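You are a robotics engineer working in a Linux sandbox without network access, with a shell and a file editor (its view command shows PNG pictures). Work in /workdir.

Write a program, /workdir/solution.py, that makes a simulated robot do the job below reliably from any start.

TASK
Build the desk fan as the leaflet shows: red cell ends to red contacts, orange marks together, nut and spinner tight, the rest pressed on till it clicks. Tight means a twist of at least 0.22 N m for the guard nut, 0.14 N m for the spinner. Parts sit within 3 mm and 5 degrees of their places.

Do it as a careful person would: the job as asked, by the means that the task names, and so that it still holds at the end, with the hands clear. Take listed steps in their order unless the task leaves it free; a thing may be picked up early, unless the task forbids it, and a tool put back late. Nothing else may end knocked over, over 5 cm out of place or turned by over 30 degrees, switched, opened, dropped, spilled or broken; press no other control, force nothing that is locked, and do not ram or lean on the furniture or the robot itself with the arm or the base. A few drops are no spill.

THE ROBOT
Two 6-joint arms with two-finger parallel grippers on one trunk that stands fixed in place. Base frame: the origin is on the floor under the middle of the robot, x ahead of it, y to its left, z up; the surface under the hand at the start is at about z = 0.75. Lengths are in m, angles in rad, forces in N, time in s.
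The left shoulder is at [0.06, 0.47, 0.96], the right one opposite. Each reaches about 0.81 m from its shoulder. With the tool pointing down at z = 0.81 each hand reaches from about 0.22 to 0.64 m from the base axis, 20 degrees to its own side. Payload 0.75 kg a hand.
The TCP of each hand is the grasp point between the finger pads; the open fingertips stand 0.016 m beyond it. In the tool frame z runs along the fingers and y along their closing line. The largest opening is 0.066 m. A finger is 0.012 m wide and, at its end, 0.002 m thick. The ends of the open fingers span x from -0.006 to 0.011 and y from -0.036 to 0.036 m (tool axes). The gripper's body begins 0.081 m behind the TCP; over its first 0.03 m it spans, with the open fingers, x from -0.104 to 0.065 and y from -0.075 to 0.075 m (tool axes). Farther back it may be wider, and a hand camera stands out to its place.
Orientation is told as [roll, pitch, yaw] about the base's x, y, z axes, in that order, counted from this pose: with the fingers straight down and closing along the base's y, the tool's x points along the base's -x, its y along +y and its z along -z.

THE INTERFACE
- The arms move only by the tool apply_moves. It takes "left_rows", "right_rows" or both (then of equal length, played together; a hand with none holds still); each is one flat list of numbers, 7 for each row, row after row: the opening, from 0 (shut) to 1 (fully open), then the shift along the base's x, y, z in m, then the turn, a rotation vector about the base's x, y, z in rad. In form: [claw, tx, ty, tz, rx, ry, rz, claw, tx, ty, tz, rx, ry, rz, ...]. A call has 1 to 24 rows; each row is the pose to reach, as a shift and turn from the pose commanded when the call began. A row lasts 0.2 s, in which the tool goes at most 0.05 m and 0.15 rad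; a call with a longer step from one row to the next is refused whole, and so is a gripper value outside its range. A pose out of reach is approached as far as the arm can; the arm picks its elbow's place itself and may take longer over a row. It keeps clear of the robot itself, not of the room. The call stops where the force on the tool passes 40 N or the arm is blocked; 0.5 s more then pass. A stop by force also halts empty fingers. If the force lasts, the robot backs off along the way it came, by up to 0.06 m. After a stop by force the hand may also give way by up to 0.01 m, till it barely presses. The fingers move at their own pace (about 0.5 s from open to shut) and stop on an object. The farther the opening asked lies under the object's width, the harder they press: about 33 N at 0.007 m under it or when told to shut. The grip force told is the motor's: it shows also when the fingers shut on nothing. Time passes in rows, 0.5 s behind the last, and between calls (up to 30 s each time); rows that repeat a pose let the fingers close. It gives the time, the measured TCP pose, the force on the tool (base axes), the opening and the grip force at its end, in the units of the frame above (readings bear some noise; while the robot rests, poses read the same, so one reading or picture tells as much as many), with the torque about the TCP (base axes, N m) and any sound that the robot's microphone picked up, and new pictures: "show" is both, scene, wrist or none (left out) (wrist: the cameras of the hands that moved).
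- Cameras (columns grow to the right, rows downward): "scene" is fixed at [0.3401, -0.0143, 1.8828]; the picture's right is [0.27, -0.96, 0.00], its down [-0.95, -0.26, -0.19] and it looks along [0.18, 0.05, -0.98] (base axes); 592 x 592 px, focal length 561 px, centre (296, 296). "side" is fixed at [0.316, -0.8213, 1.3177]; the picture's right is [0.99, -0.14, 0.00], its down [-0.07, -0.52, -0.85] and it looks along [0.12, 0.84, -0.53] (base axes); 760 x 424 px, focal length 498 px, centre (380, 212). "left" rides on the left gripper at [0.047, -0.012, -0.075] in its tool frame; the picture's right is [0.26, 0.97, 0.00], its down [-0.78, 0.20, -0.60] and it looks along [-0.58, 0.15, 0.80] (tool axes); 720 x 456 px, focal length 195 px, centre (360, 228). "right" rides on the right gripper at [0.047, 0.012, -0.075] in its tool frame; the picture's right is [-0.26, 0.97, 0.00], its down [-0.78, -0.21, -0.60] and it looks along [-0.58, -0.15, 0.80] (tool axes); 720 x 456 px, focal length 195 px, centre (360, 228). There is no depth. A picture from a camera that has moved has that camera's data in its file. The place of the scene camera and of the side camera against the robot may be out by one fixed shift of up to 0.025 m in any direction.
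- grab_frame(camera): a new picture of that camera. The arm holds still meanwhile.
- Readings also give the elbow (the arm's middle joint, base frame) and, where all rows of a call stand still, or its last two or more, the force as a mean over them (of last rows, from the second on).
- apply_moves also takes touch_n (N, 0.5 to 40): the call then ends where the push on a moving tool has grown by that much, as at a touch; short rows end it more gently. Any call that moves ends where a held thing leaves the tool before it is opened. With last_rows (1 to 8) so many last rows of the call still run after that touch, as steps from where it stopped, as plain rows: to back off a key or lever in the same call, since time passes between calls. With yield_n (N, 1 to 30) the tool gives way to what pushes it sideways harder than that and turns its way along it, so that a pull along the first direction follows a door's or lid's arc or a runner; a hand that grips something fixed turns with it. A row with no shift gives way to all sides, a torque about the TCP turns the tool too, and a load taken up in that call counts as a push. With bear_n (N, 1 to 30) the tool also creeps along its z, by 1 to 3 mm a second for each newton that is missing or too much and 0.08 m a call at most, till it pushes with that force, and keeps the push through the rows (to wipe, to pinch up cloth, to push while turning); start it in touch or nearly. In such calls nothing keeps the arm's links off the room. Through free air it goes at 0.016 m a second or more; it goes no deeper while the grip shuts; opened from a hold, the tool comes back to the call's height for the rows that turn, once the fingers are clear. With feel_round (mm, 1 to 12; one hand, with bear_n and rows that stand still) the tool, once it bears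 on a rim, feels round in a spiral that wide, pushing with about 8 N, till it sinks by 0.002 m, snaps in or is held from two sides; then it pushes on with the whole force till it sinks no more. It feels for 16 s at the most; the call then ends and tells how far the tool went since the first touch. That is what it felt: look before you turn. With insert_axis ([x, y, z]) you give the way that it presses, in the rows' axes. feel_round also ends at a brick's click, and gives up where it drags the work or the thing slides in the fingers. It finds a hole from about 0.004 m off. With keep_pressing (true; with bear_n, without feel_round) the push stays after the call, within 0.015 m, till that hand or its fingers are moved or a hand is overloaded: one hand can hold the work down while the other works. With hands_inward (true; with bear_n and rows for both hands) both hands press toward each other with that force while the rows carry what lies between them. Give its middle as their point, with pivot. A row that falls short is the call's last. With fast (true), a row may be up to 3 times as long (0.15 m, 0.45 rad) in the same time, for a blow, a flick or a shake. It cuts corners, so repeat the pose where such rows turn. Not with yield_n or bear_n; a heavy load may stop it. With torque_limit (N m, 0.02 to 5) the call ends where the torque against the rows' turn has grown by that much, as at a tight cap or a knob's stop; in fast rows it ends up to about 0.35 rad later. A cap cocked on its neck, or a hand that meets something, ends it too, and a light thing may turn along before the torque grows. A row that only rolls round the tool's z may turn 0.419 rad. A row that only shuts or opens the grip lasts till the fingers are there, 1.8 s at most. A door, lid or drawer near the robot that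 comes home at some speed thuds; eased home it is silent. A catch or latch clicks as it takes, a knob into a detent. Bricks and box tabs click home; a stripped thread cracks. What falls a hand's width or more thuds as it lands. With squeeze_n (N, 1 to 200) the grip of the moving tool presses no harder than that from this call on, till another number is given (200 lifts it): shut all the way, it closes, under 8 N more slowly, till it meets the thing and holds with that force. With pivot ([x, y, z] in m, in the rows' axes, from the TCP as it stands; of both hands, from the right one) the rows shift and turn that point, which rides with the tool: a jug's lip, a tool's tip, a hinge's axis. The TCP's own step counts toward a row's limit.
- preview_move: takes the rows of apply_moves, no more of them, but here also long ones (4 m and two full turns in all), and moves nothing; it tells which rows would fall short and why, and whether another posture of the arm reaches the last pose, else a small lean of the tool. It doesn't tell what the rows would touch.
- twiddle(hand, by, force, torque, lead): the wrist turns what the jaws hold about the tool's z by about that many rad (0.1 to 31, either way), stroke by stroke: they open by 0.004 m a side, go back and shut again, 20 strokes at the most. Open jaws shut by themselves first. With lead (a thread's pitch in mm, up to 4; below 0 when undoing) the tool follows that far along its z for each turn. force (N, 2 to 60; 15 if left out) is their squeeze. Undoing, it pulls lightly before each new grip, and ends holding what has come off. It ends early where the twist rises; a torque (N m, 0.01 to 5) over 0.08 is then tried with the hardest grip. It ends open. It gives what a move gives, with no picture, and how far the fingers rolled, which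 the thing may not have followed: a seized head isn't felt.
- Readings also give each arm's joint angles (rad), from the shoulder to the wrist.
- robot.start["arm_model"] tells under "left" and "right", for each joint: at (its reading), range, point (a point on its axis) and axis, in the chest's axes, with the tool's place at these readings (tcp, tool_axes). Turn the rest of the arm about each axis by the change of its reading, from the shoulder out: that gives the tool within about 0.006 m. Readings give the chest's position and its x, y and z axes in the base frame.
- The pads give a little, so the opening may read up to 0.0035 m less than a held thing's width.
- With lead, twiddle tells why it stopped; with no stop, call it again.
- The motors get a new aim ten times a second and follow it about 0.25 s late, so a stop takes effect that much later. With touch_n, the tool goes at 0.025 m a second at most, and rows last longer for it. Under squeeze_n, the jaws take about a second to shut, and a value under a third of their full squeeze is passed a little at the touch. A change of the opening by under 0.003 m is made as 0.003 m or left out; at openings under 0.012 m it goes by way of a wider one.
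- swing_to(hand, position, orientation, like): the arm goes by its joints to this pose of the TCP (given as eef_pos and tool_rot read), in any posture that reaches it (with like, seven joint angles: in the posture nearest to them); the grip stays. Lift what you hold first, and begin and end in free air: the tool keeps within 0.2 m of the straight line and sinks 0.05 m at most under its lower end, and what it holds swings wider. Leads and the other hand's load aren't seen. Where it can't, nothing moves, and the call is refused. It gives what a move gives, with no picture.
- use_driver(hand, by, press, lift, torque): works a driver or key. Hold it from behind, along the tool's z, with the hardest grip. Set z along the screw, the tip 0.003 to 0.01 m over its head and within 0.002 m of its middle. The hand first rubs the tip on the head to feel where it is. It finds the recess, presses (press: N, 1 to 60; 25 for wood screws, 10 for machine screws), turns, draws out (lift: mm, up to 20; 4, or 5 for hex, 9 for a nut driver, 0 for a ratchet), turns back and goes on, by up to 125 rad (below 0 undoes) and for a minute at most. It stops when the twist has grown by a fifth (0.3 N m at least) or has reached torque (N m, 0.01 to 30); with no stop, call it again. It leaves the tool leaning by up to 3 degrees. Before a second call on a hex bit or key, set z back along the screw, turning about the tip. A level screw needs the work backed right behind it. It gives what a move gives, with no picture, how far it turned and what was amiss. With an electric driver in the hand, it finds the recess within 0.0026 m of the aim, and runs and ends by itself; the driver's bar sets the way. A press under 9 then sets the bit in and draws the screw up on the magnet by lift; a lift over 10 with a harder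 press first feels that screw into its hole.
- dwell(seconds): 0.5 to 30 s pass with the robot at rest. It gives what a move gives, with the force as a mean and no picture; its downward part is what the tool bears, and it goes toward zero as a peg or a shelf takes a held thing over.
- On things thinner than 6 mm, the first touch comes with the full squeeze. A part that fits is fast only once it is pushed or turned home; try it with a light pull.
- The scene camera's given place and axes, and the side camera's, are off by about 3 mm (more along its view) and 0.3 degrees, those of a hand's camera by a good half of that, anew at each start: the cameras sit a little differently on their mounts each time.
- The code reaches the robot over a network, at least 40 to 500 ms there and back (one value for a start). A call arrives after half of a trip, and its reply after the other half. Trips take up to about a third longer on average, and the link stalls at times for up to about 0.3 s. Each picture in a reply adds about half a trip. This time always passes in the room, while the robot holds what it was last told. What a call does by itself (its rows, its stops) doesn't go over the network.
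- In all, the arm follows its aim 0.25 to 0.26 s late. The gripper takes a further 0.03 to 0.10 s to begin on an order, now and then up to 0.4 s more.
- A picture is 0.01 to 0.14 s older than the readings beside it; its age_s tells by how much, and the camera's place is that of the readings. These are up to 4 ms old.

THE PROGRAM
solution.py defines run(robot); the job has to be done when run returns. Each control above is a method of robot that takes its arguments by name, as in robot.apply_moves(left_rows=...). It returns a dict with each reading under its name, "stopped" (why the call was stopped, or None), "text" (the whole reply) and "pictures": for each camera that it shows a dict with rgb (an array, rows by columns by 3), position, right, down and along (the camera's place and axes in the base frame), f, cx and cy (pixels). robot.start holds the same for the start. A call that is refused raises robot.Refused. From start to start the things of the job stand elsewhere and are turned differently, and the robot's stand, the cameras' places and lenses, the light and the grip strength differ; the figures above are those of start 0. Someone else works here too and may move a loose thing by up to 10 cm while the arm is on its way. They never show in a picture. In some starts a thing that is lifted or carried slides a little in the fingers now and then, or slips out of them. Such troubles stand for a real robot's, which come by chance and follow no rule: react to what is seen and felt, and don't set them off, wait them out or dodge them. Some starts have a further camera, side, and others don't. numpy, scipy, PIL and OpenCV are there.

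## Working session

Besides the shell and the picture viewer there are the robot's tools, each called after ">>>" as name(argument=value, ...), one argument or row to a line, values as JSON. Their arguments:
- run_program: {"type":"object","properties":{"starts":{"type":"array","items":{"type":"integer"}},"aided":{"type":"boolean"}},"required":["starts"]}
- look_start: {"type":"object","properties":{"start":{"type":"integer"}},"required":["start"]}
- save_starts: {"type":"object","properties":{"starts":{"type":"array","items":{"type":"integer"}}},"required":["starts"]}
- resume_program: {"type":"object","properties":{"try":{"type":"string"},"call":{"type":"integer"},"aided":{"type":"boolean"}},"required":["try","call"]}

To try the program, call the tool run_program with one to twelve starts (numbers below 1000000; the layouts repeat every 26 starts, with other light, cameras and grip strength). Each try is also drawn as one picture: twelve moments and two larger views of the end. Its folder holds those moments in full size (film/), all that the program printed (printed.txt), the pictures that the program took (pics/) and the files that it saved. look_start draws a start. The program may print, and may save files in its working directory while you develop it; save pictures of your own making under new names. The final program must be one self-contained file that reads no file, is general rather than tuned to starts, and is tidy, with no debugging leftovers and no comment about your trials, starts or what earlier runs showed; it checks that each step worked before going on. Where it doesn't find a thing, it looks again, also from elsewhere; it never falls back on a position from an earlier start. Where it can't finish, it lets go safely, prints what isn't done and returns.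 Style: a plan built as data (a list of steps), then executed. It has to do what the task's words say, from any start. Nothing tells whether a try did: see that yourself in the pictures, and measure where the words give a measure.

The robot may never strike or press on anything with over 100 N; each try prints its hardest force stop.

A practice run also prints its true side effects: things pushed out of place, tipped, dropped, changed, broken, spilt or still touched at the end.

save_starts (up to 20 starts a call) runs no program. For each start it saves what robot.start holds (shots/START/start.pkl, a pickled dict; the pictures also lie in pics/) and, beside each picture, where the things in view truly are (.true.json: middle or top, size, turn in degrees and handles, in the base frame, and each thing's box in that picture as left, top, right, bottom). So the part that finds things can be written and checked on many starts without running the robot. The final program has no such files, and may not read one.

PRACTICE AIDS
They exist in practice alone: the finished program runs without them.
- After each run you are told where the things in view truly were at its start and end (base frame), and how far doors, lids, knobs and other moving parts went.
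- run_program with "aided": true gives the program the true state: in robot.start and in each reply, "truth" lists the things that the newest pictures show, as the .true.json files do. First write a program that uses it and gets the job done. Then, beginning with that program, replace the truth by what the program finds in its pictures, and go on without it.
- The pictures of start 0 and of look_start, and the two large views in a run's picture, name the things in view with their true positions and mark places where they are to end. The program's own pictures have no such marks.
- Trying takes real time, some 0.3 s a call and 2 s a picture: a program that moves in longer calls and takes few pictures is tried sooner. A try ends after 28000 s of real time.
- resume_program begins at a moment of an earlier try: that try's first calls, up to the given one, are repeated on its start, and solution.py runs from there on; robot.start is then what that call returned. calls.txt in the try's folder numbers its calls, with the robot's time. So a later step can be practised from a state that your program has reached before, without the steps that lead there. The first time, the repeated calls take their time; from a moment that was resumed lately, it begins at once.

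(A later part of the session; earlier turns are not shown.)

```bash
cd /workdir && ls -la . src dev && wc -l src/*.py && cat src/a_head.py src/b_shapes.py
```

```text
.:
total 88
drwxr-xr-x  8 agent agent  4096 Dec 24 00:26 .
drwxr-xr-x 22 root  root   4096 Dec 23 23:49 ..
drwxr-xr-x  2 agent agent  4096 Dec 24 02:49 dev
drwxr-xr-x  2 agent agent  4096 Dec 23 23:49 pics
drwxr-xr-x 45 agent agent  4096 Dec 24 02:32 runs
drwxr-xr-x 42 agent agent  4096 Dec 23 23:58 shots
-rw-r--r--  1 agent agent 56370 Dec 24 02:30 solution.py
drwxr-xr-x  2 agent agent  4096 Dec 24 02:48 src
drwxr-xr-x  3 agent agent  4096 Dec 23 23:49 start0

dev:
total 123576
drwxr-xr-x 2 agent agent      4096 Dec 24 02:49 .
drwxr-xr-x 8 agent agent      4096 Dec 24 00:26 ..
-rwxr-xr-x 1 agent agent       163 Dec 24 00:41 L
-rwxr-xr-x 1 agent agent       662 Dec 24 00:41 M
-rwxr-xr-x 1 agent agent       106 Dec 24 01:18 S
-rw-r--r-- 1 agent agent       381 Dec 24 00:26 build.py
-rw-r--r-- 1 agent agent      1729 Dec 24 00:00 e1.py
-rw-r--r-- 1 agent agent      2116 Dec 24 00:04 e2.py
-rw-r--r-- 1 agent agent      1810 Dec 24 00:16 e3.py
-rw-r--r-- 1 agent agent      7992 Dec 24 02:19 e4.py
-rw-r--r-- 1 agent agent       539 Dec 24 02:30 e5.py
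-rw-r--r-- 1 agent agent       610 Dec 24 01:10 e6.py
-rw-r--r-- 1 agent agent       348 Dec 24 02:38 ed.py
-rw-r--r-- 1 agent agent      8464 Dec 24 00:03 g0.py
-rw-r--r-- 1 agent agent      1980 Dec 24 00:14 kin.py
-rw-r--r-- 1 agent agent     86909 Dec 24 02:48 lib.py
-rw-r--r-- 1 agent agent      4672 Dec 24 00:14 poses.pkl
-rw-r--r-- 1 agent agent      1956 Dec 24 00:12 rz.py
-rw-r--r-- 1 agent agent      1541 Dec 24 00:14 sh1.py
-rw-r--r-- 1 agent agent       534 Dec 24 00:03 t1.py
-rw-r--r-- 1 agent agent      1636 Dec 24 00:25 t10.py
-rw-r--r-- 1 agent agent       831 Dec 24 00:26 t11.py
-rw-r--r-- 1 agent agent      1182 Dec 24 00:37 t12.py
-rw-r--r-- 1 agent agent       712 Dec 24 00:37 t13.py
-rw-r--r-- 1 agent agent      1255 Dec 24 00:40 t14.py
-rw-r--r-- 1 agent agent      1738 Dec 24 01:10 t15.py
-rw-r--r-- 1 agent agent      1031 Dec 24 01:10 t16.py
-rw-r--r-- 1 agent agent      1336 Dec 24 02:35 t17.py
-rw-r--r-- 1 agent agent      1467 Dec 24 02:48 t18.py
-rw-r--r-- 1 agent agent      1348 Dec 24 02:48 t19.py
-rw-r--r-- 1 agent agent       649 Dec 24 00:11 t2.py
-rw-r--r-- 1 agent agent      1672 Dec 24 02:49 t20.py
-rw-r--r-- 1 agent agent      3682 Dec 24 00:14 t3.py
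-rw-r--r-- 1 agent agent       669 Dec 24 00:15 t4.py
-rw-r--r-- 1 agent agent      4122 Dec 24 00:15 t5.py
-rw-r--r-- 1 agent agent      1484 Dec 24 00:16 t6.py
-rw-r--r-- 1 agent agent      1411 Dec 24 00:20 t7.py
-rw-r--r-- 1 agent agent      1100 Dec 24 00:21 t8.py
-rw-r--r-- 1 agent agent       498 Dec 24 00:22 t9.py
-rw-r--r-- 1 agent agent       383 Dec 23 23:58 truth.py
-rw-r--r-- 1 agent agent      1099 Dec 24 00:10 v.py
-rw-r--r-- 1 agent agent 126254469 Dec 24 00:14 views.pkl
-rw-r--r-- 1 agent agent      3032 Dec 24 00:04 x0.py
-rw-r--r-- 1 agent agent      5748 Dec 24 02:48 z0.py

src:
total 108
drwxr-xr-x 2 agent agent  4096 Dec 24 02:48 .
drwxr-xr-x 8 agent agent  4096 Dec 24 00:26 ..
-rw-r--r-- 1 agent agent  3012 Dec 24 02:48 a_head.py
-rw-r--r-- 1 agent agent 10836 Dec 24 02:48 b_shapes.py
-rw-r--r-- 1 agent agent  8252 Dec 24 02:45 c_view.py
-rw-r--r-- 1 agent agent  6658 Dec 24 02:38 d_belief.py
-rw-r--r-- 1 agent agent 12117 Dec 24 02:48 e_arm.py
-rw-r--r-- 1 agent agent  5829 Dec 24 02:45 f_find.py
-rw-r--r-- 1 agent agent 11843 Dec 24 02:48 g_bench.py
-rw-r--r-- 1 agent agent  8242 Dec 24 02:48 h_plan.py
-rw-r--r-- 1 agent agent 20104 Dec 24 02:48 i_skills.py
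  113 src/a_head.py
  197 src/b_shapes.py
  164 src/c_view.py
  153 src/d_belief.py
  242 src/e_arm.py
  119 src/f_find.py
  233 src/g_bench.py
  158 src/h_plan.py
  435 src/i_skills.py
 1814 total
"""Builds the desk fan of the leaflet with two arms.

The parts are found in the scene camera's picture. From then on one Kalman
filter keeps the poses of the parts and the errors of arms and cameras, fed by
the edges of the parts in every picture. PLAN, at the end, lists the steps.
"""
import re
from dataclasses import dataclass
from typing import Callable

import cv2
import numpy as np
from scipy.optimize import linear_sum_assignment
from scipy.spatial.transform import Rotation

MM = 1e-3
DEG = np.pi / 180
TABLE = 0.75
UP = np.array([0.0, 0.0, 1.0])
FULL_OPENING = 66 * MM


class Trouble(Exception):
    """A step did not go as planned."""


# ---------------------------------------------------------------- geometry

def pose(shift=(0, 0, 0), turn=(0, 0, 0)):
    """A 4 x 4 pose from a shift and a rotation vector or matrix."""
    turn = np.asarray(turn, float)
    result = np.eye(4)
    result[:3, :3] = turn if turn.ndim == 2 else cv2.Rodrigues(turn)[0]
    result[:3, 3] = shift
    return result


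def about_x(angle):
    return pose(turn=(angle, 0, 0))


def about_y(angle):
    return pose(turn=(0, angle, 0))


def about_z(angle):
    return pose(turn=(0, 0, angle))


def along_z(length):
    return pose((0, 0, length))


def raised(frame, height):
    return along_z(height) @ frame


def inverse(frame):
    return pose(-frame[:3, :3].T @ frame[:3, 3], frame[:3, :3].T)


def moved(frame, points):
    return np.asarray(points) @ frame[:3, :3].T + frame[:3, 3]


def placed(frames, points):
    """The points as moved by each of several poses."""
    return points @ frames[:, :3, :3].transpose(0, 2, 1) + frames[:, None, :3, 3]


def difference(start, end):
    """Shift and rotation vector from one pose to another, in base axes."""
    turn = Rotation.from_matrix(end[:3, :3] @ start[:3, :3].T).as_rotvec()
    return np.r_[end[:3, 3] - start[:3, 3], turn]


def adjoint(frame):
    """Maps a small motion in a frame's own axes to a twist in its parent's."""
    result = np.zeros((6, 6))
    result[:3, :3] = result[3:, 3:] = frame[:3, :3]
    result[:3, 3:] = np.cross(frame[:3, 3], frame[:3, :3].T).T
    return result


def spread(shift_mm, turn_deg):
    """Six standard deviations, each half given as one number or as three."""
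    return np.r_[np.ones(3) * shift_mm * MM, np.ones(3) * turn_deg * DEG]


def length(vectors):
    return np.linalg.norm(vectors, axis=-1)


def heading(vectors):
    return np.arctan2(vectors[..., 1], vectors[..., 0])


def wrapped(angle):
    return (angle + np.pi) % (2 * np.pi) - np.pi


def angle_between(first, second):
    return np.arctan2(length(np.cross(first, second)), np.dot(first, second))


def circle(radius, z, count, x=0.0, y=0.0):
    angle = np.linspace(0, 2 * np.pi, count, endpoint=False)
    return np.c_[x + radius * np.cos(angle), y + radius * np.sin(angle), np.full(count, z)]


def ramp(value, low, high):
    """0 at `low`, 1 at `high`, a straight line between."""
    return np.clip((value - low) / (high - low), 0, 1)
# ---------------------------------------------------------------- shapes of the parts

class Shape:
    """A part as a solid of revolution about z. Measures are given in mm.

    profile: corners (r, z) of its section; rings: circles (r, z) that show as
    edges; walls: cylinders (r, from z, to z) whose outlines show; lines: further
    edges, as polylines; lumps: balls (x, y, z, r) that stand out of the section;
    paint: its main colour; marks: places (x, y, z, colour) that tell it from others;
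    period: after how many degrees of turning it looks the same again.
    """

    MARGIN = 60

    def __init__(self, profile, rings, walls=(), lines=(), lumps=(), paint="pale", marks=(), period=1):
        self.paint, self.marks, self.period = paint, marks, period
        self.profile = np.array(profile, float) * MM
        self.rings = np.reshape(rings, (-1, 2)) * MM
        self.walls = np.reshape(walls, (-1, 3)) * MM
        self.bars = np.reshape([pair for line in lines for pair in zip(line, line[1:])], (-1, 2, 3)) * MM
        self.lumps = np.reshape(lumps, (-1, 4)) * MM
        self.radius, self.top = self.profile.max(0)
        self.foot = self.profile[:, 1].min()
        self.small = self.radius < 30 * MM
        self.extent = length(self.profile).max()
        corners = np.round((self.profile - [0, self.foot]) / MM).astype(np.int32) + [0, self.MARGIN]
        air = np.ones(tuple(corners.max(0)[::-1] + self.MARGIN), np.uint8)
        cv2.fillPoly(air, [corners], 0)
        self.gaps = cv2.distanceTransform(air, cv2.DIST_L2, 5) * MM
        self.cloud = np.vstack([circle(r, z, 8 + int(r / (3 * MM))) for r, z in self.profile])
        z, r = np.nonzero(air == 0)
        random = np.random.default_rng(0)
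        some, angle = random.choice(len(r), 150, p=r / r.sum()), random.uniform(0, 2 * np.pi, 150)
        r, z = r[some] * MM, (z[some] - self.MARGIN) * MM + self.foot
        self.filling = np.c_[r * np.cos(angle), r * np.sin(angle), z]
        self.middle = z.mean()

    def resting(self, x, y, tilt=0.0, direction=0.0):
        """The part's pose on the table, with its middle over (x, y) and its axis tilted toward the direction."""
        height = np.max(self.profile @ [np.sin(tilt), -np.cos(tilt)]) + self.middle * np.cos(tilt)
        return pose((x, y, TABLE + height), direction * UP) @ about_y(tilt) @ along_z(-self.middle)

    def gap(self, points):
        """How far points are from the part, up to MARGIN."""
        row = np.clip((points[..., 2] - self.foot) / MM + self.MARGIN + 0.5, 0, self.gaps.shape[0] - 1)
        column = np.minimum(np.hypot(points[..., 0], points[..., 1]) / MM + 0.5, self.gaps.shape[1] - 1)
        gap = self.gaps[row.astype(int), column.astype(int)]
        for lump in self.lumps:
            gap = np.minimum(gap, length(points - lump[:3]) - lump[3])
        return gap

    def hides(self, points, eye):
        """Which of the points lie behind the part as seen from the eye."""
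        distance = length(eye - points)[:, None]
        ray = (eye - points) / distance
        (r0, z0), (r1, z1) = self.profile.T, np.roll(self.profile, -1, 0).T
        rise = np.where(abs(z1 - z0) < 1e-6, 1e-6, z1 - z0)
        slope = (r1 - r0) / rise
        radius, growth = r0 + slope * (points[:, 2:] - z0), slope * ray[:, 2:]
        a = (ray[:, :2] ** 2).sum(1, keepdims=True) - growth ** 2
        b = (points[:, :2] * ray[:, :2]).sum(1, keepdims=True) - radius * growth
        c = (points[:, :2] ** 2).sum(1, keepdims=True) - radius ** 2
        square = b * b - a * c
        hidden = np.zeros(len(points), bool)
        for sign in (-1, 1):
            way = (sign * np.sqrt(np.maximum(square, 0)) - b) / (a + 1e-18)
            share = (points[:, 2:] + way * ray[:, 2:] - z0) / rise
            hidden |= ((square > 0) & (way > 0.4 * MM) & (way < distance) & (share >= 0) & (share <= 1)).any(1)
        return hidden

    def edges(self, eye, pitch):
        """Points about `pitch` apart on the edges that the eye sees, and the edges' directions."""
        points, directions = [], []
        for r, z in self.rings:
            points.append(circle(r, z, int(np.clip(2 * np.pi * r / pitch, 12, 120))))
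            directions.append(np.cross(UP, points[-1]))
        aside = length(eye[:2])
        for r, low, high in self.walls:
            if aside < 1.1 * r:
                continue
            count = int(max(1, (high - low) / pitch * aside / length(eye - low * UP)))
            heights = low + (high - low) * (np.arange(count) + 0.5) / count
            for angle in heading(eye) + np.array([-1, 1]) * np.arccos(r / aside):
                points.append(np.outer(heights, UP) + [r * np.cos(angle), r * np.sin(angle), 0])
                directions.append(np.tile(UP, (count, 1)))
        for start, end in self.bars:
            count = int(max(1, length(end - start) / pitch))
            points.append(start + np.outer((np.arange(count) + 0.5) / count, end - start))
            directions.append(np.tile(end - start, (count, 1)))
        points, directions = np.vstack(points), np.vstack(directions)
        seen = ~self.hides(points, eye)
        return points[seen], directions[seen]


def rectangle(x0, x1, y0, y1, z):
    return [(x0, y0, z), (x1, y0, z), (x1, y1, z), (x0, y1, z), (x0, y0, z)]


def hoop(radius, z, x, y):
    return circle(radius, z, 16, x, y)[[*range(16), 0]]


BLADE = np.array([(20.7, -7.3, 4.1), (36.1, -13.8, 3.2), (47.8, -16.4, 2.6), (56, -13.8, 2.9), (62.7, -6.1, 4),
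                  (65.9, 9.3, 6.6), (60.9, 26.9, 10.1), (52.4, 35.4, 12.8), (46, 34.5, 14.1), (34.8, 18.8, 13.7),
                  (26, 11.1, 13)])

BASE = Shape(
    [(0, 0), (68, 0), (70, 2), (70, 26), (68, 26), (67, 25), (67, 5), (16, 5), (16, 24), (13, 24), (12, 23),
     (12, 5), (0, 5)],
    rings=[(70, 26), (67, 25), (67, 5), (16, 5), (16, 24), (12, 23), (70, 2)],
    walls=[(70, 2, 26), (16, 5, 24)],
    lines=[rectangle(23.5, 58.5, -17.3, 17.3, 7), hoop(11, 17, -42, 0)],
    lumps=[(x, y, 16, 6) for x in (-35, 35) for y in (-43, 43)],
    paint="blue", marks=[(-35, -38, 20, "red"), (-35, 38, 20, "red"), (0, -71.5, 25, "red"), (-42, 0, 17, "pale"),
                         (50, -10, 7, "green"), (32, 10, 7, "green")], period=360)
CELL = Shape(
    [(0, -32.5), (9, -32.5), (9, 32.5), (0, 32.5)],
    rings=[(9, -32.5), (9, 32.5)], walls=[(9, -32.5, 32.5)],
    paint="lime", marks=[(0, 0, -29, "red"), (0, 0, 25, "lime")])
LID = Shape(
    [(14, 0), (66, 0), (66, 6), (70, 6), (70, 10), (21, 10), (21, 26), (15.5, 26), (14, 24.4)],
    rings=[(70, 10), (70, 6), (14, 24.4), (21, 26), (21, 10)],
    lines=[[(-7, -69, 10.5), (-7, -60, 10.5), (7, -60, 10.5), (7, -69, 10.5)]],
    lumps=[(46, 0, 16, 4)],
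    marks=[(-3, -66, 10.5, "red"), (3, -66, 10.5, "red")], period=360)
WHEEL = Shape(
    [(0, 0), (10.8, 0), (10.8, 18), (0, 18)],
    rings=[(10.8, 0), (10.8, 18)], walls=[(10.8, 0, 18)],
    paint="blue")
COLUMN = Shape(
    [(0, 0), (10.5, 0), (12, 1.8), (12, 21), (14.2, 21), (14.2, 73), (13, 74), (9, 74), (9, 84.6), (7.5, 86), (0, 86)],
    rings=[(14.2, 73), (9, 84.6), (12, 1.8), (9, 74), (14.2, 21), (14.2, 60), (14.2, 56.4)],
    walls=[(12, 2, 20), (14.2, 21, 73), (9, 74, 84)],
    paint="blue", marks=[(0, 0, 83, "pale")])
POD = Shape(
    [(0, 0), (22, 0), (27, 8), (27, 44), (12, 44), (12, 61), (10, 63.5), (4, 63.5), (4, 99), (2, 101), (0, 101)],
    rings=[(22, 0), (27, 44), (12, 44), (27, 8), (12, 61), (4, 99)],
    walls=[(27, 8, 44), (12, 44, 61), (4, 64, 99)],
    paint="blue", marks=[(x, y, 58, "pale") for x in (-5, 5) for y in (-5, 5)])
GUARD = Shape(
    [(12.2, 0), (58, 0), (75, 22), (75, 44), (73, 44), (72, 43), (72, 22), (57, 3), (12.2, 3)],
    rings=[(75, 44), (72, 43), (72, 22), (75, 22), (12.2, 3), (28, 3)], walls=[(75, 22, 44)],
    marks=[(0, 0, 2, "green")])
NUT = Shape(
    [(12.2, 0), (19.5, 0), (19.5, 16), (12.2, 16)],
    rings=[(12.2, 0), (19.5, 0), (19.5, 16), (12.2, 16)], walls=[(19.5, 0, 16)])
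PROPELLER = Shape(
    [(4, 0), (66, 1), (66, 2), (18, 2), (18, 23), (4, 23)],
    rings=[(18, 23), (4, 23)],
    lines=[moved(about_z(72 * DEG * k), BLADE) for k in range(5)],
    paint="any", period=72)
SPINNER = Shape(
    [(0, 0), (13.7, 0), (13.7, 12.6), (12, 16), (0, 16)],
    rings=[(13.7, 0), (13.7, 12.6), (12, 16)], walls=[(13.7, 0, 12.6)])
DOME = Shape(
    [(69, 0), (70, 0), (71.5, 2), (71.5, 6.5), (75, 6.5), (75, 14.2), (69, 14.2), (22, 30), (22, 42), (13, 42),
     (12, 41), (12, 34.5), (0, 34.5), (0, 28), (22, 28), (69, 12)],
    rings=[(75, 6.5), (75, 14.2), (69, 14.2), (22, 42), (12, 41), (12, 34.5), (71.5, 2), (22, 30)],
    walls=[(75, 6.5, 14.2)],
    marks=[(0, 0, 38, "pale")])
CAP = Shape(
    [(0, 0), (10.5, 0), (12, 1.5), (12, 7.5), (17, 7.5), (17, 15.3), (14, 18), (0, 18)],
    rings=[(12, 1.5), (17, 7.5), (17, 15.3), (14, 18)], walls=[(17, 7.5, 15.3)],
    paint="blue")

FINGERTIPS = pose((2 * MM, 0, 16 * MM))

# One finger in the tool frame, with y counted from the face of its pad: the edges that
# locate a hand's camera, and the convex pieces that cover the finger in its pictures.
FINGER_EDGES = np.array([[(5.61, 0.14, 16.4), (-1.14, -0.01, 16.0)], [(-2.46, 0.23, 14.63), (-24.12, 6.17, -46.61)],
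                         [(7.87, 2.6, 16.17), (15.84, 18.16, -21.94)], [(10.61, 6.26, -43.9), (17.89, 7.17, -51.58)],
                         [(13.3, 7.81, -55.52), (4.39, 7.48, -55.66)]]) * MM
FINGER_PIECES = [np.array(piece) * MM for piece in (
    [(7, 0, 17), (7.5, 2.6, 17), (-2.7, 0, 17), (-2.7, 2.6, 17), (-29.5, 7.5, -52), (17, 20, -27), (18.3, 8, -58)],
    [(15, 19, -20), (18.8, 6.5, -39), (25, 8, -50), (24, 30, -42), (27, 32, -52), (18.3, 9, -60), (22, 32, -62)],
    [(-29.5, 7.5, -52), (18.3, 8, -58), (20, 32, -62), (18, 12, -78), (-30, 12, -80), (18, 34, -78)])]
RAIL = np.array([(x, y, z) for x in (-40, 22) for y in (-80, 80) for z in (-74, -84)]) * MM


def box_points(xs, ys, zs, pitch):
    """Points on the faces of a box whose ranges are given in mm."""
    grid = np.stack(np.meshgrid(*(np.linspace(a, b, 2 + int((b - a) / pitch)) for a, b in (xs, ys, zs))), -1)
    grid = grid.reshape(-1, 3)
    return grid[((grid == grid.min(0)) | (grid == grid.max(0))).any(1)] * MM


FINGER_CLOUD = np.array([(x, y, 16 - back) for back in (0, 5, 10, 17, 25, 35, 45, 57, 70, 85)
                         for x in (-3 - 0.36 * back, 2 - 0.08 * back, 7.5 + 0.22 * back)
                         for y in (0.09 * back, 2.5 + 0.41 * back)]) * MM
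HAND_CLOUD = np.vstack([box_points((-60, 35), (-78, 78), (-125, -73), 15),
                        box_points((-130, 68), (-40, 40), (-125, -73), 15),
                        box_points((-45, 45), (-45, 45), (-240, -150), 30)])


def gripper_cloud(opening):
    finger = FINGER_CLOUD + [0, opening / 2, 0]
    return np.vstack([finger, finger * [1, -1, 1], HAND_CLOUD])
```

```bash
cd /workdir && cat src/c_view.py src/d_belief.py
```

```text
# ---------------------------------------------------------------- pictures

class View:
    """One picture, and the camera (a Body) that took it."""

    def __init__(self, picture, camera):
        self.camera = camera
        self.focal = picture["f"]
        self.centre = np.array([picture["cx"], picture["cy"]]) - 0.5
        self.image = cv2.GaussianBlur(np.asarray(picture["rgb"], np.float32), (0, 0), 0.6)
        self.open = np.zeros(self.image.shape[:2], np.float32)
        self.open[4:-4, 4:-4] = 1
        self.unexplained = np.ones_like(self.open)
        self.fields, self.paints = {}, {}

    @staticmethod
    def told_pose(picture):
        """Where the robot says that the camera is."""
        left, _, right = np.linalg.svd(np.array([picture["right"], picture["down"], picture["along"]]).T)
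        return pose(picture["position"], left @ right)

    def eye(self):
        return self.camera.pose()[:3, 3]

    def project(self, points):
        local = moved(inverse(self.camera.pose()), points)
        return local[..., :2] / np.maximum(local[..., 2:], 2 * MM) * self.focal + self.centre

    def on_level(self, pixels, z):
        """The points at height z that the pixels show."""
        frame = self.camera.pose()
        rays = np.insert((pixels - self.centre) / self.focal, 2, 1, axis=-1) @ frame[:3, :3].T
        return frame[:3, 3] + rays * (z - frame[2, 3]) / rays[..., 2:]

    def flow(self, points):
        """How the points' pixels move with a twist of the points: n x 2 x 6."""
        frame = self.camera.pose()
        local = moved(inverse(frame), points)
        depth = np.maximum(local[:, 2], 2 * MM)[:, None, None]
        shift = self.focal / depth * (frame[:3, :2].T - local[:, :2, None] / depth * frame[:3, 2])
        return np.concatenate([shift, np.cross(points[:, None], shift)], axis=2)

    def outside(self, clouds):
        """A mask of the pixels that keep clear of the convex hull of each cloud of points."""
        mask = np.ones_like(self.open)
        for points in clouds:
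            points = points[moved(inverse(self.camera.pose()), points)[:, 2] > -30 * MM]
            if len(points) > 2:
                hull = cv2.convexHull(np.round(self.project(points)).astype(np.int32))
                cv2.fillConvexPoly(mask, hull, 0)
                cv2.polylines(mask, [hull], True, 0, 7)
        return mask

    def explain(self, parts):
        self.unexplained = self.outside(part.cloud() for part in parts)

    @staticmethod
    def sample(image, pixels):
        grid = np.asarray(pixels, np.float32).reshape(len(pixels), -1, 2)
        values = cv2.remap(image, grid, None, cv2.INTER_LINEAR, borderMode=cv2.BORDER_REPLICATE)
        return values.reshape(np.shape(pixels)[:-1] + image.shape[2:])

    def shows(self, pixels):
        return self.sample(self.open, pixels) > 0.9

    def paint(self, name):
        """How far each pixel has the named colour, from 0 to 1."""
        if not self.paints:
            light = self.image[..., 1] + 4
            red, blue = (np.log((self.image[..., channel] + 4) / light) for channel in (0, 2))
            self.paints = {
                "green": ramp(red + blue, -0.14, -0.26) * ramp(red - blue, 0.1, 0) * ramp(blue, 0.04, -0.03),
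                "blue": ramp(blue, -0.02, 0.07) * ramp(blue - red, 0.1, 0.22) * ramp(light, 45, 75),
                "pale": ramp(np.hypot(red, blue), 0.24, 0.14) * ramp(light, 85, 120),
                "lime": ramp(red - blue, 0.08, 0.2) * ramp(red, 0.1, 0.02) * ramp(light, 80, 120),
                "red": ramp(red, 0.06, 0.35)}
            self.paints["any"] = np.minimum(sum(self.paints[colour] for colour in ("blue", "pale", "lime", "red")), 1)
        return self.paints[name]

    def field(self, blur):
        """The picture's edges as vectors at twice their angle, of about equal length for all clear edges."""
        if not self.fields:
            across, down = (cv2.Sobel(self.image, cv2.CV_32F, *order) / 8 for order in ((1, 0), (0, 1)))
            xx, yy, xy = (across ** 2).sum(2), (down ** 2).sum(2), (across * down).sum(2)
            self.fields[0] = np.dstack([xx - yy, 2 * xy]) * (self.open / (xx + yy + 60))[..., None]
        if blur not in self.fields:
            self.fields[blur] = cv2.GaussianBlur(self.fields[0], (0, 0), blur)
        return self.fields[blur]

    def edginess(self, pixels, normals, blur):
        """How well edges with these normals fit the picture at these pixels, each from -1 to 1."""
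        values = self.sample(self.field(blur), pixels)
        x, y = normals[..., 0], normals[..., 1]
        return values[..., 0] * np.float32(x * x - y * y) + values[..., 1] * np.float32(2 * x * y)

    def nearest_edges(self, pixels, normals, reach):
        """For each pixel, the way along its normal to the likeliest edge, and that edge's weight."""
        steps = np.arange(-reach - 1, reach + 1.01, 0.5)
        line = pixels[:, None] + normals[:, None] * steps[:, None]
        beside = (normals[:, ::-1] * [1, -1])[:, None]
        colours = sum(self.sample(self.image, line + k * beside) for k in (-1, 0, 1)) / 3
        slope = length(colours[:, 2:] - colours[:, :-2])
        before, at, after, steps = slope[:, :-2], slope[:, 1:-1], slope[:, 2:], steps[2:-2]
        merit = (at > before) * (at >= after) * at / (at + 15) * np.exp(-(steps / reach) ** 2)
        best = np.arange(len(pixels)), merit.argmax(1)
        before, at, after = before[best], at[best], after[best]
        way = steps[best[1]] + 0.25 * np.clip((before - after) / (before - 2 * at + after - 1e-6), -1, 1)
        return way, (merit[best] > 0) * at ** 2 / (at ** 2 + 64) / (1 + (way / (0.4 * reach)) ** 2)


class Outline:
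    """The edges of one part that a view should show."""

    def __init__(self, view, part, others):
        self.view, self.part = view, part
        frame, eye = part.pose(), view.eye()
        pitch = 2.5 * length(eye - frame[:3, 3]) / view.focal
        points, directions = part.shape.edges(moved(inverse(frame), eye), pitch)
        placed = moved(frame, points)
        seen = (abs(view.project(placed) - view.centre) < view.centre + 10).all(1)
        seen[seen] = ~hidden_by(others, placed[seen], eye)
        self.points, self.directions = points[seen], directions[seen]

    def project(self):
        """The edge points' pixels, normals and flow."""
        frame = self.part.pose()
        points = moved(frame, self.points)
        flow = self.view.flow(points)
        along = np.einsum("nij,nj->ni", flow[:, :, :3], self.directions @ frame[:3, :3].T)
        return self.view.project(points), along[:, ::-1] * [1, -1] / (length(along)[:, None] + 1e-12), flow

    def match(self, reach):
        """Normal equations for the twist that takes the part onto the picture's edges."""
        pixels, normals, flow = self.project()
        way, weight = self.view.nearest_edges(pixels, normals, reach)
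        weight = weight * self.view.shows(pixels)
        rows = np.einsum("ni,nij->nj", normals, flow)
        matrix, vector = rows.T * weight @ rows, rows.T * weight @ way
        doubt = adjoint(self.part.pose()) * spread(0.2, 0.2 * MM / self.part.shape.extent / DEG)
        damping = np.eye(6) + matrix @ doubt @ doubt.T
        return np.linalg.solve(damping, matrix), np.linalg.solve(damping, vector)


def agreement(outlines):
    """How well the picture bears the outlines out, about 0 to 1; None if too little of them is in view."""
    values = []
    for outline in outlines:
        if len(outline.points):
            pixels, normals, _ = outline.project()
            values.extend(outline.view.edginess(pixels, normals, 0)[outline.view.shows(pixels)])
    return float(np.mean(values)) if len(values) >= 12 else None


def hidden_by(parts, points, eye):
    """Which of the points lie behind one of the parts."""
    hidden = np.zeros(len(points), bool)
    rays = (points - eye) / length(points - eye)[:, None]
    for part in parts:
        frame = part.pose()
        near = ~hidden & (length(np.cross(rays, frame[:3, 3] - eye)) < part.shape.extent)
        if near.any():
            back = inverse(frame)
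            hidden[near] = part.shape.hides(moved(back, points[near]), moved(back, eye))
    return hidden
# ---------------------------------------------------------------- what is believed about the room

class Belief:
    """A Kalman filter over the poses of a tree of bodies, six numbers for each."""

    def __init__(self):
        self.bodies = []
        self.covariance = np.zeros((0, 0))
        self.random = np.random.default_rng(0)

    def add(self, body, doubt):
        self.bodies.append(body)
        self.covariance = np.pad(self.covariance, (0, 6))
        self.covariance[-6:, -6:] = np.diag(doubt ** 2)
        return slice(len(self.covariance) - 6, len(self.covariance))

    def nudge(self, change):
        for body in self.bodies:
            body.nudge(change[body.slot])

    def saved(self):
        return self.covariance.copy(), [dict(vars(body)) for body in self.bodies]

    def restore(self, saved):
        self.covariance = saved[0].copy()
        for body, values in zip(self.bodies, saved[1]):
            vars(body).update(values)

    def search(self, outlines):
        """The likely change of state that lays the outlines best on the picture, found by random trial."""
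        view = outlines[0].view
        pixels, normals, flows = zip(*(outline.project() for outline in outlines))
        values, vectors = np.linalg.eigh(self.covariance)
        root = vectors * np.sqrt(np.maximum(values, 0))
        camera = view.camera.jacobian()
        flow = np.vstack([f @ ((o.part.jacobian() - camera) @ root) for o, f in zip(outlines, flows)])
        some = self.random.permutation(len(flow))[:500]
        pixels, normals, flow = np.vstack(pixels)[some], np.vstack(normals)[some], flow[some].reshape(-1, len(root))
        axes = np.linalg.eigh(flow.T @ flow)[1][:, -6:]
        flow = np.float32(flow @ axes)
        sizes = np.sqrt(2 * (flow ** 2).mean(0)) + 1e-6
        if sizes.max() < 0.7:
            return np.zeros(len(root))
        trials = 1.3 * self.random.normal(size=(4000 if sizes.max() > 4 else 1000, 6))
        for blur in [b for b in (5, 3.5, 2.5) if b < sizes.max()] + [1.8, 1.3, 1, 1]:
            fit = view.edginess(np.float32(pixels) + (np.float32(trials) @ flow.T).reshape(len(trials), -1, 2),
                                normals, blur).mean(1)
            best = trials[np.argsort((trials ** 2).sum(1) * 0.002 / blur - fit)[:40]]
            trials = np.repeat(best, 20, 0)
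            trials[1:] += self.random.normal(size=trials[1:].shape) * np.minimum(0.5 * blur / sizes, 0.5)
        return root @ axes @ best[0]

    def absorb(self, outlines, search=True, least=0.25):
        """Corrects the state by the picture. Outlines that agree less than `least` have no say."""
        outlines = [outline for outline in outlines if len(outline.points) >= 12]
        if not outlines:
            return
        change = self.search(outlines) if search else np.zeros(len(self.covariance))
        self.nudge(change)
        size = len(change)
        for reach in (3, 2.5, 2, 1.5, 1.5):
            if reach == 2:
                outlines = [outline for outline in outlines if (agreement([outline]) or 0) > least]
            matrix, vector = np.zeros((size, size)), np.zeros(size)
            for outline in outlines:
                jacobian = outline.part.jacobian() - outline.view.camera.jacobian()
                own_matrix, own_vector = outline.match(reach)
                matrix += jacobian.T @ own_matrix @ jacobian
                vector += jacobian.T @ own_vector
            covariance = np.linalg.solve(np.eye(size) + self.covariance @ matrix, self.covariance)
            step = covariance @ (vector + matrix @ change) - change
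            self.nudge(step)
            change += step
        self.covariance = (covariance + covariance.T) / 2


class Body:
    """A frame whose pose in its parent (None: the room) is only known so well."""

    def __init__(self, belief, parent, local, doubt):
        self.belief, self.parent, self.local = belief, parent, local
        self.slot = belief.add(self, doubt)

    def pose(self):
        return self.parent.pose() @ self.local if self.parent else self.local

    def place(self):
        return self.pose()[:3, 3]

    def nudge(self, change):
        self.local = self.local @ pose(change[:3], change[3:])

    def own_jacobian(self):
        return adjoint(self.pose())

    def jacobian(self):
        """The body's twist in the room for each number of the state."""
        result = self.parent.jacobian() if self.parent else np.zeros((6, len(self.belief.covariance)))
        result[:, self.slot] = self.own_jacobian()
        return result

    def loosen(self, frame, doubt):
        """Allows for an unseen motion with these standard deviations in the axes of `frame`."""
        root = adjoint(inverse(self.pose()) @ frame) * doubt
        self.belief.covariance[self.slot, self.slot] += root @ root.T

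    def scale_doubt(self, factor):
        self.belief.covariance[self.slot] *= factor
        self.belief.covariance[:, self.slot] *= factor

    def put(self, parent, local):
        """Sets the body exactly here, whatever was believed before."""
        self.parent, self.local = parent, local
        self.scale_doubt(0)

    def attach(self, parent):
        """Makes the body ride with another from where it is now."""
        frame = self.pose()
        mapping = np.eye(len(self.belief.covariance))
        mapping[self.slot] = adjoint(inverse(frame)) @ (self.jacobian() - (parent.jacobian() if parent else 0))
        self.belief.covariance = mapping @ self.belief.covariance @ mapping.T
        self.parent, self.local = parent, inverse(parent.pose()) @ frame if parent else frame


class Part(Body):
    """A part of the fan. Its parent is the hand that holds it, the part that it sits on, or None."""

    def __init__(self, belief, name, shape):
        super().__init__(belief, None, pose(), spread(0, 0))
        self.name, self.shape = name, shape
        self.known = self.fast = self.strayed = False

    def middle(self):
        return moved(self.pose(), self.shape.middle * UP)

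    def cloud(self):
        return moved(self.pose(), self.shape.cloud)

    def tilt(self):
        return angle_between(self.pose()[:3, 2], UP)

    def rides_on(self, other):
        return self is other or isinstance(self.parent, Part) and self.parent.rides_on(other)

    def lose(self):
        self.put(None, self.pose())
        self.known, self.fast, self.strayed = False, False, True

    def loosen(self, frame, doubt):
        super().loosen(frame, doubt)
        if self.shape.period == 1:
            spin = self.slot.stop - 1
            self.belief.covariance[spin] = self.belief.covariance[:, spin] = 0
```

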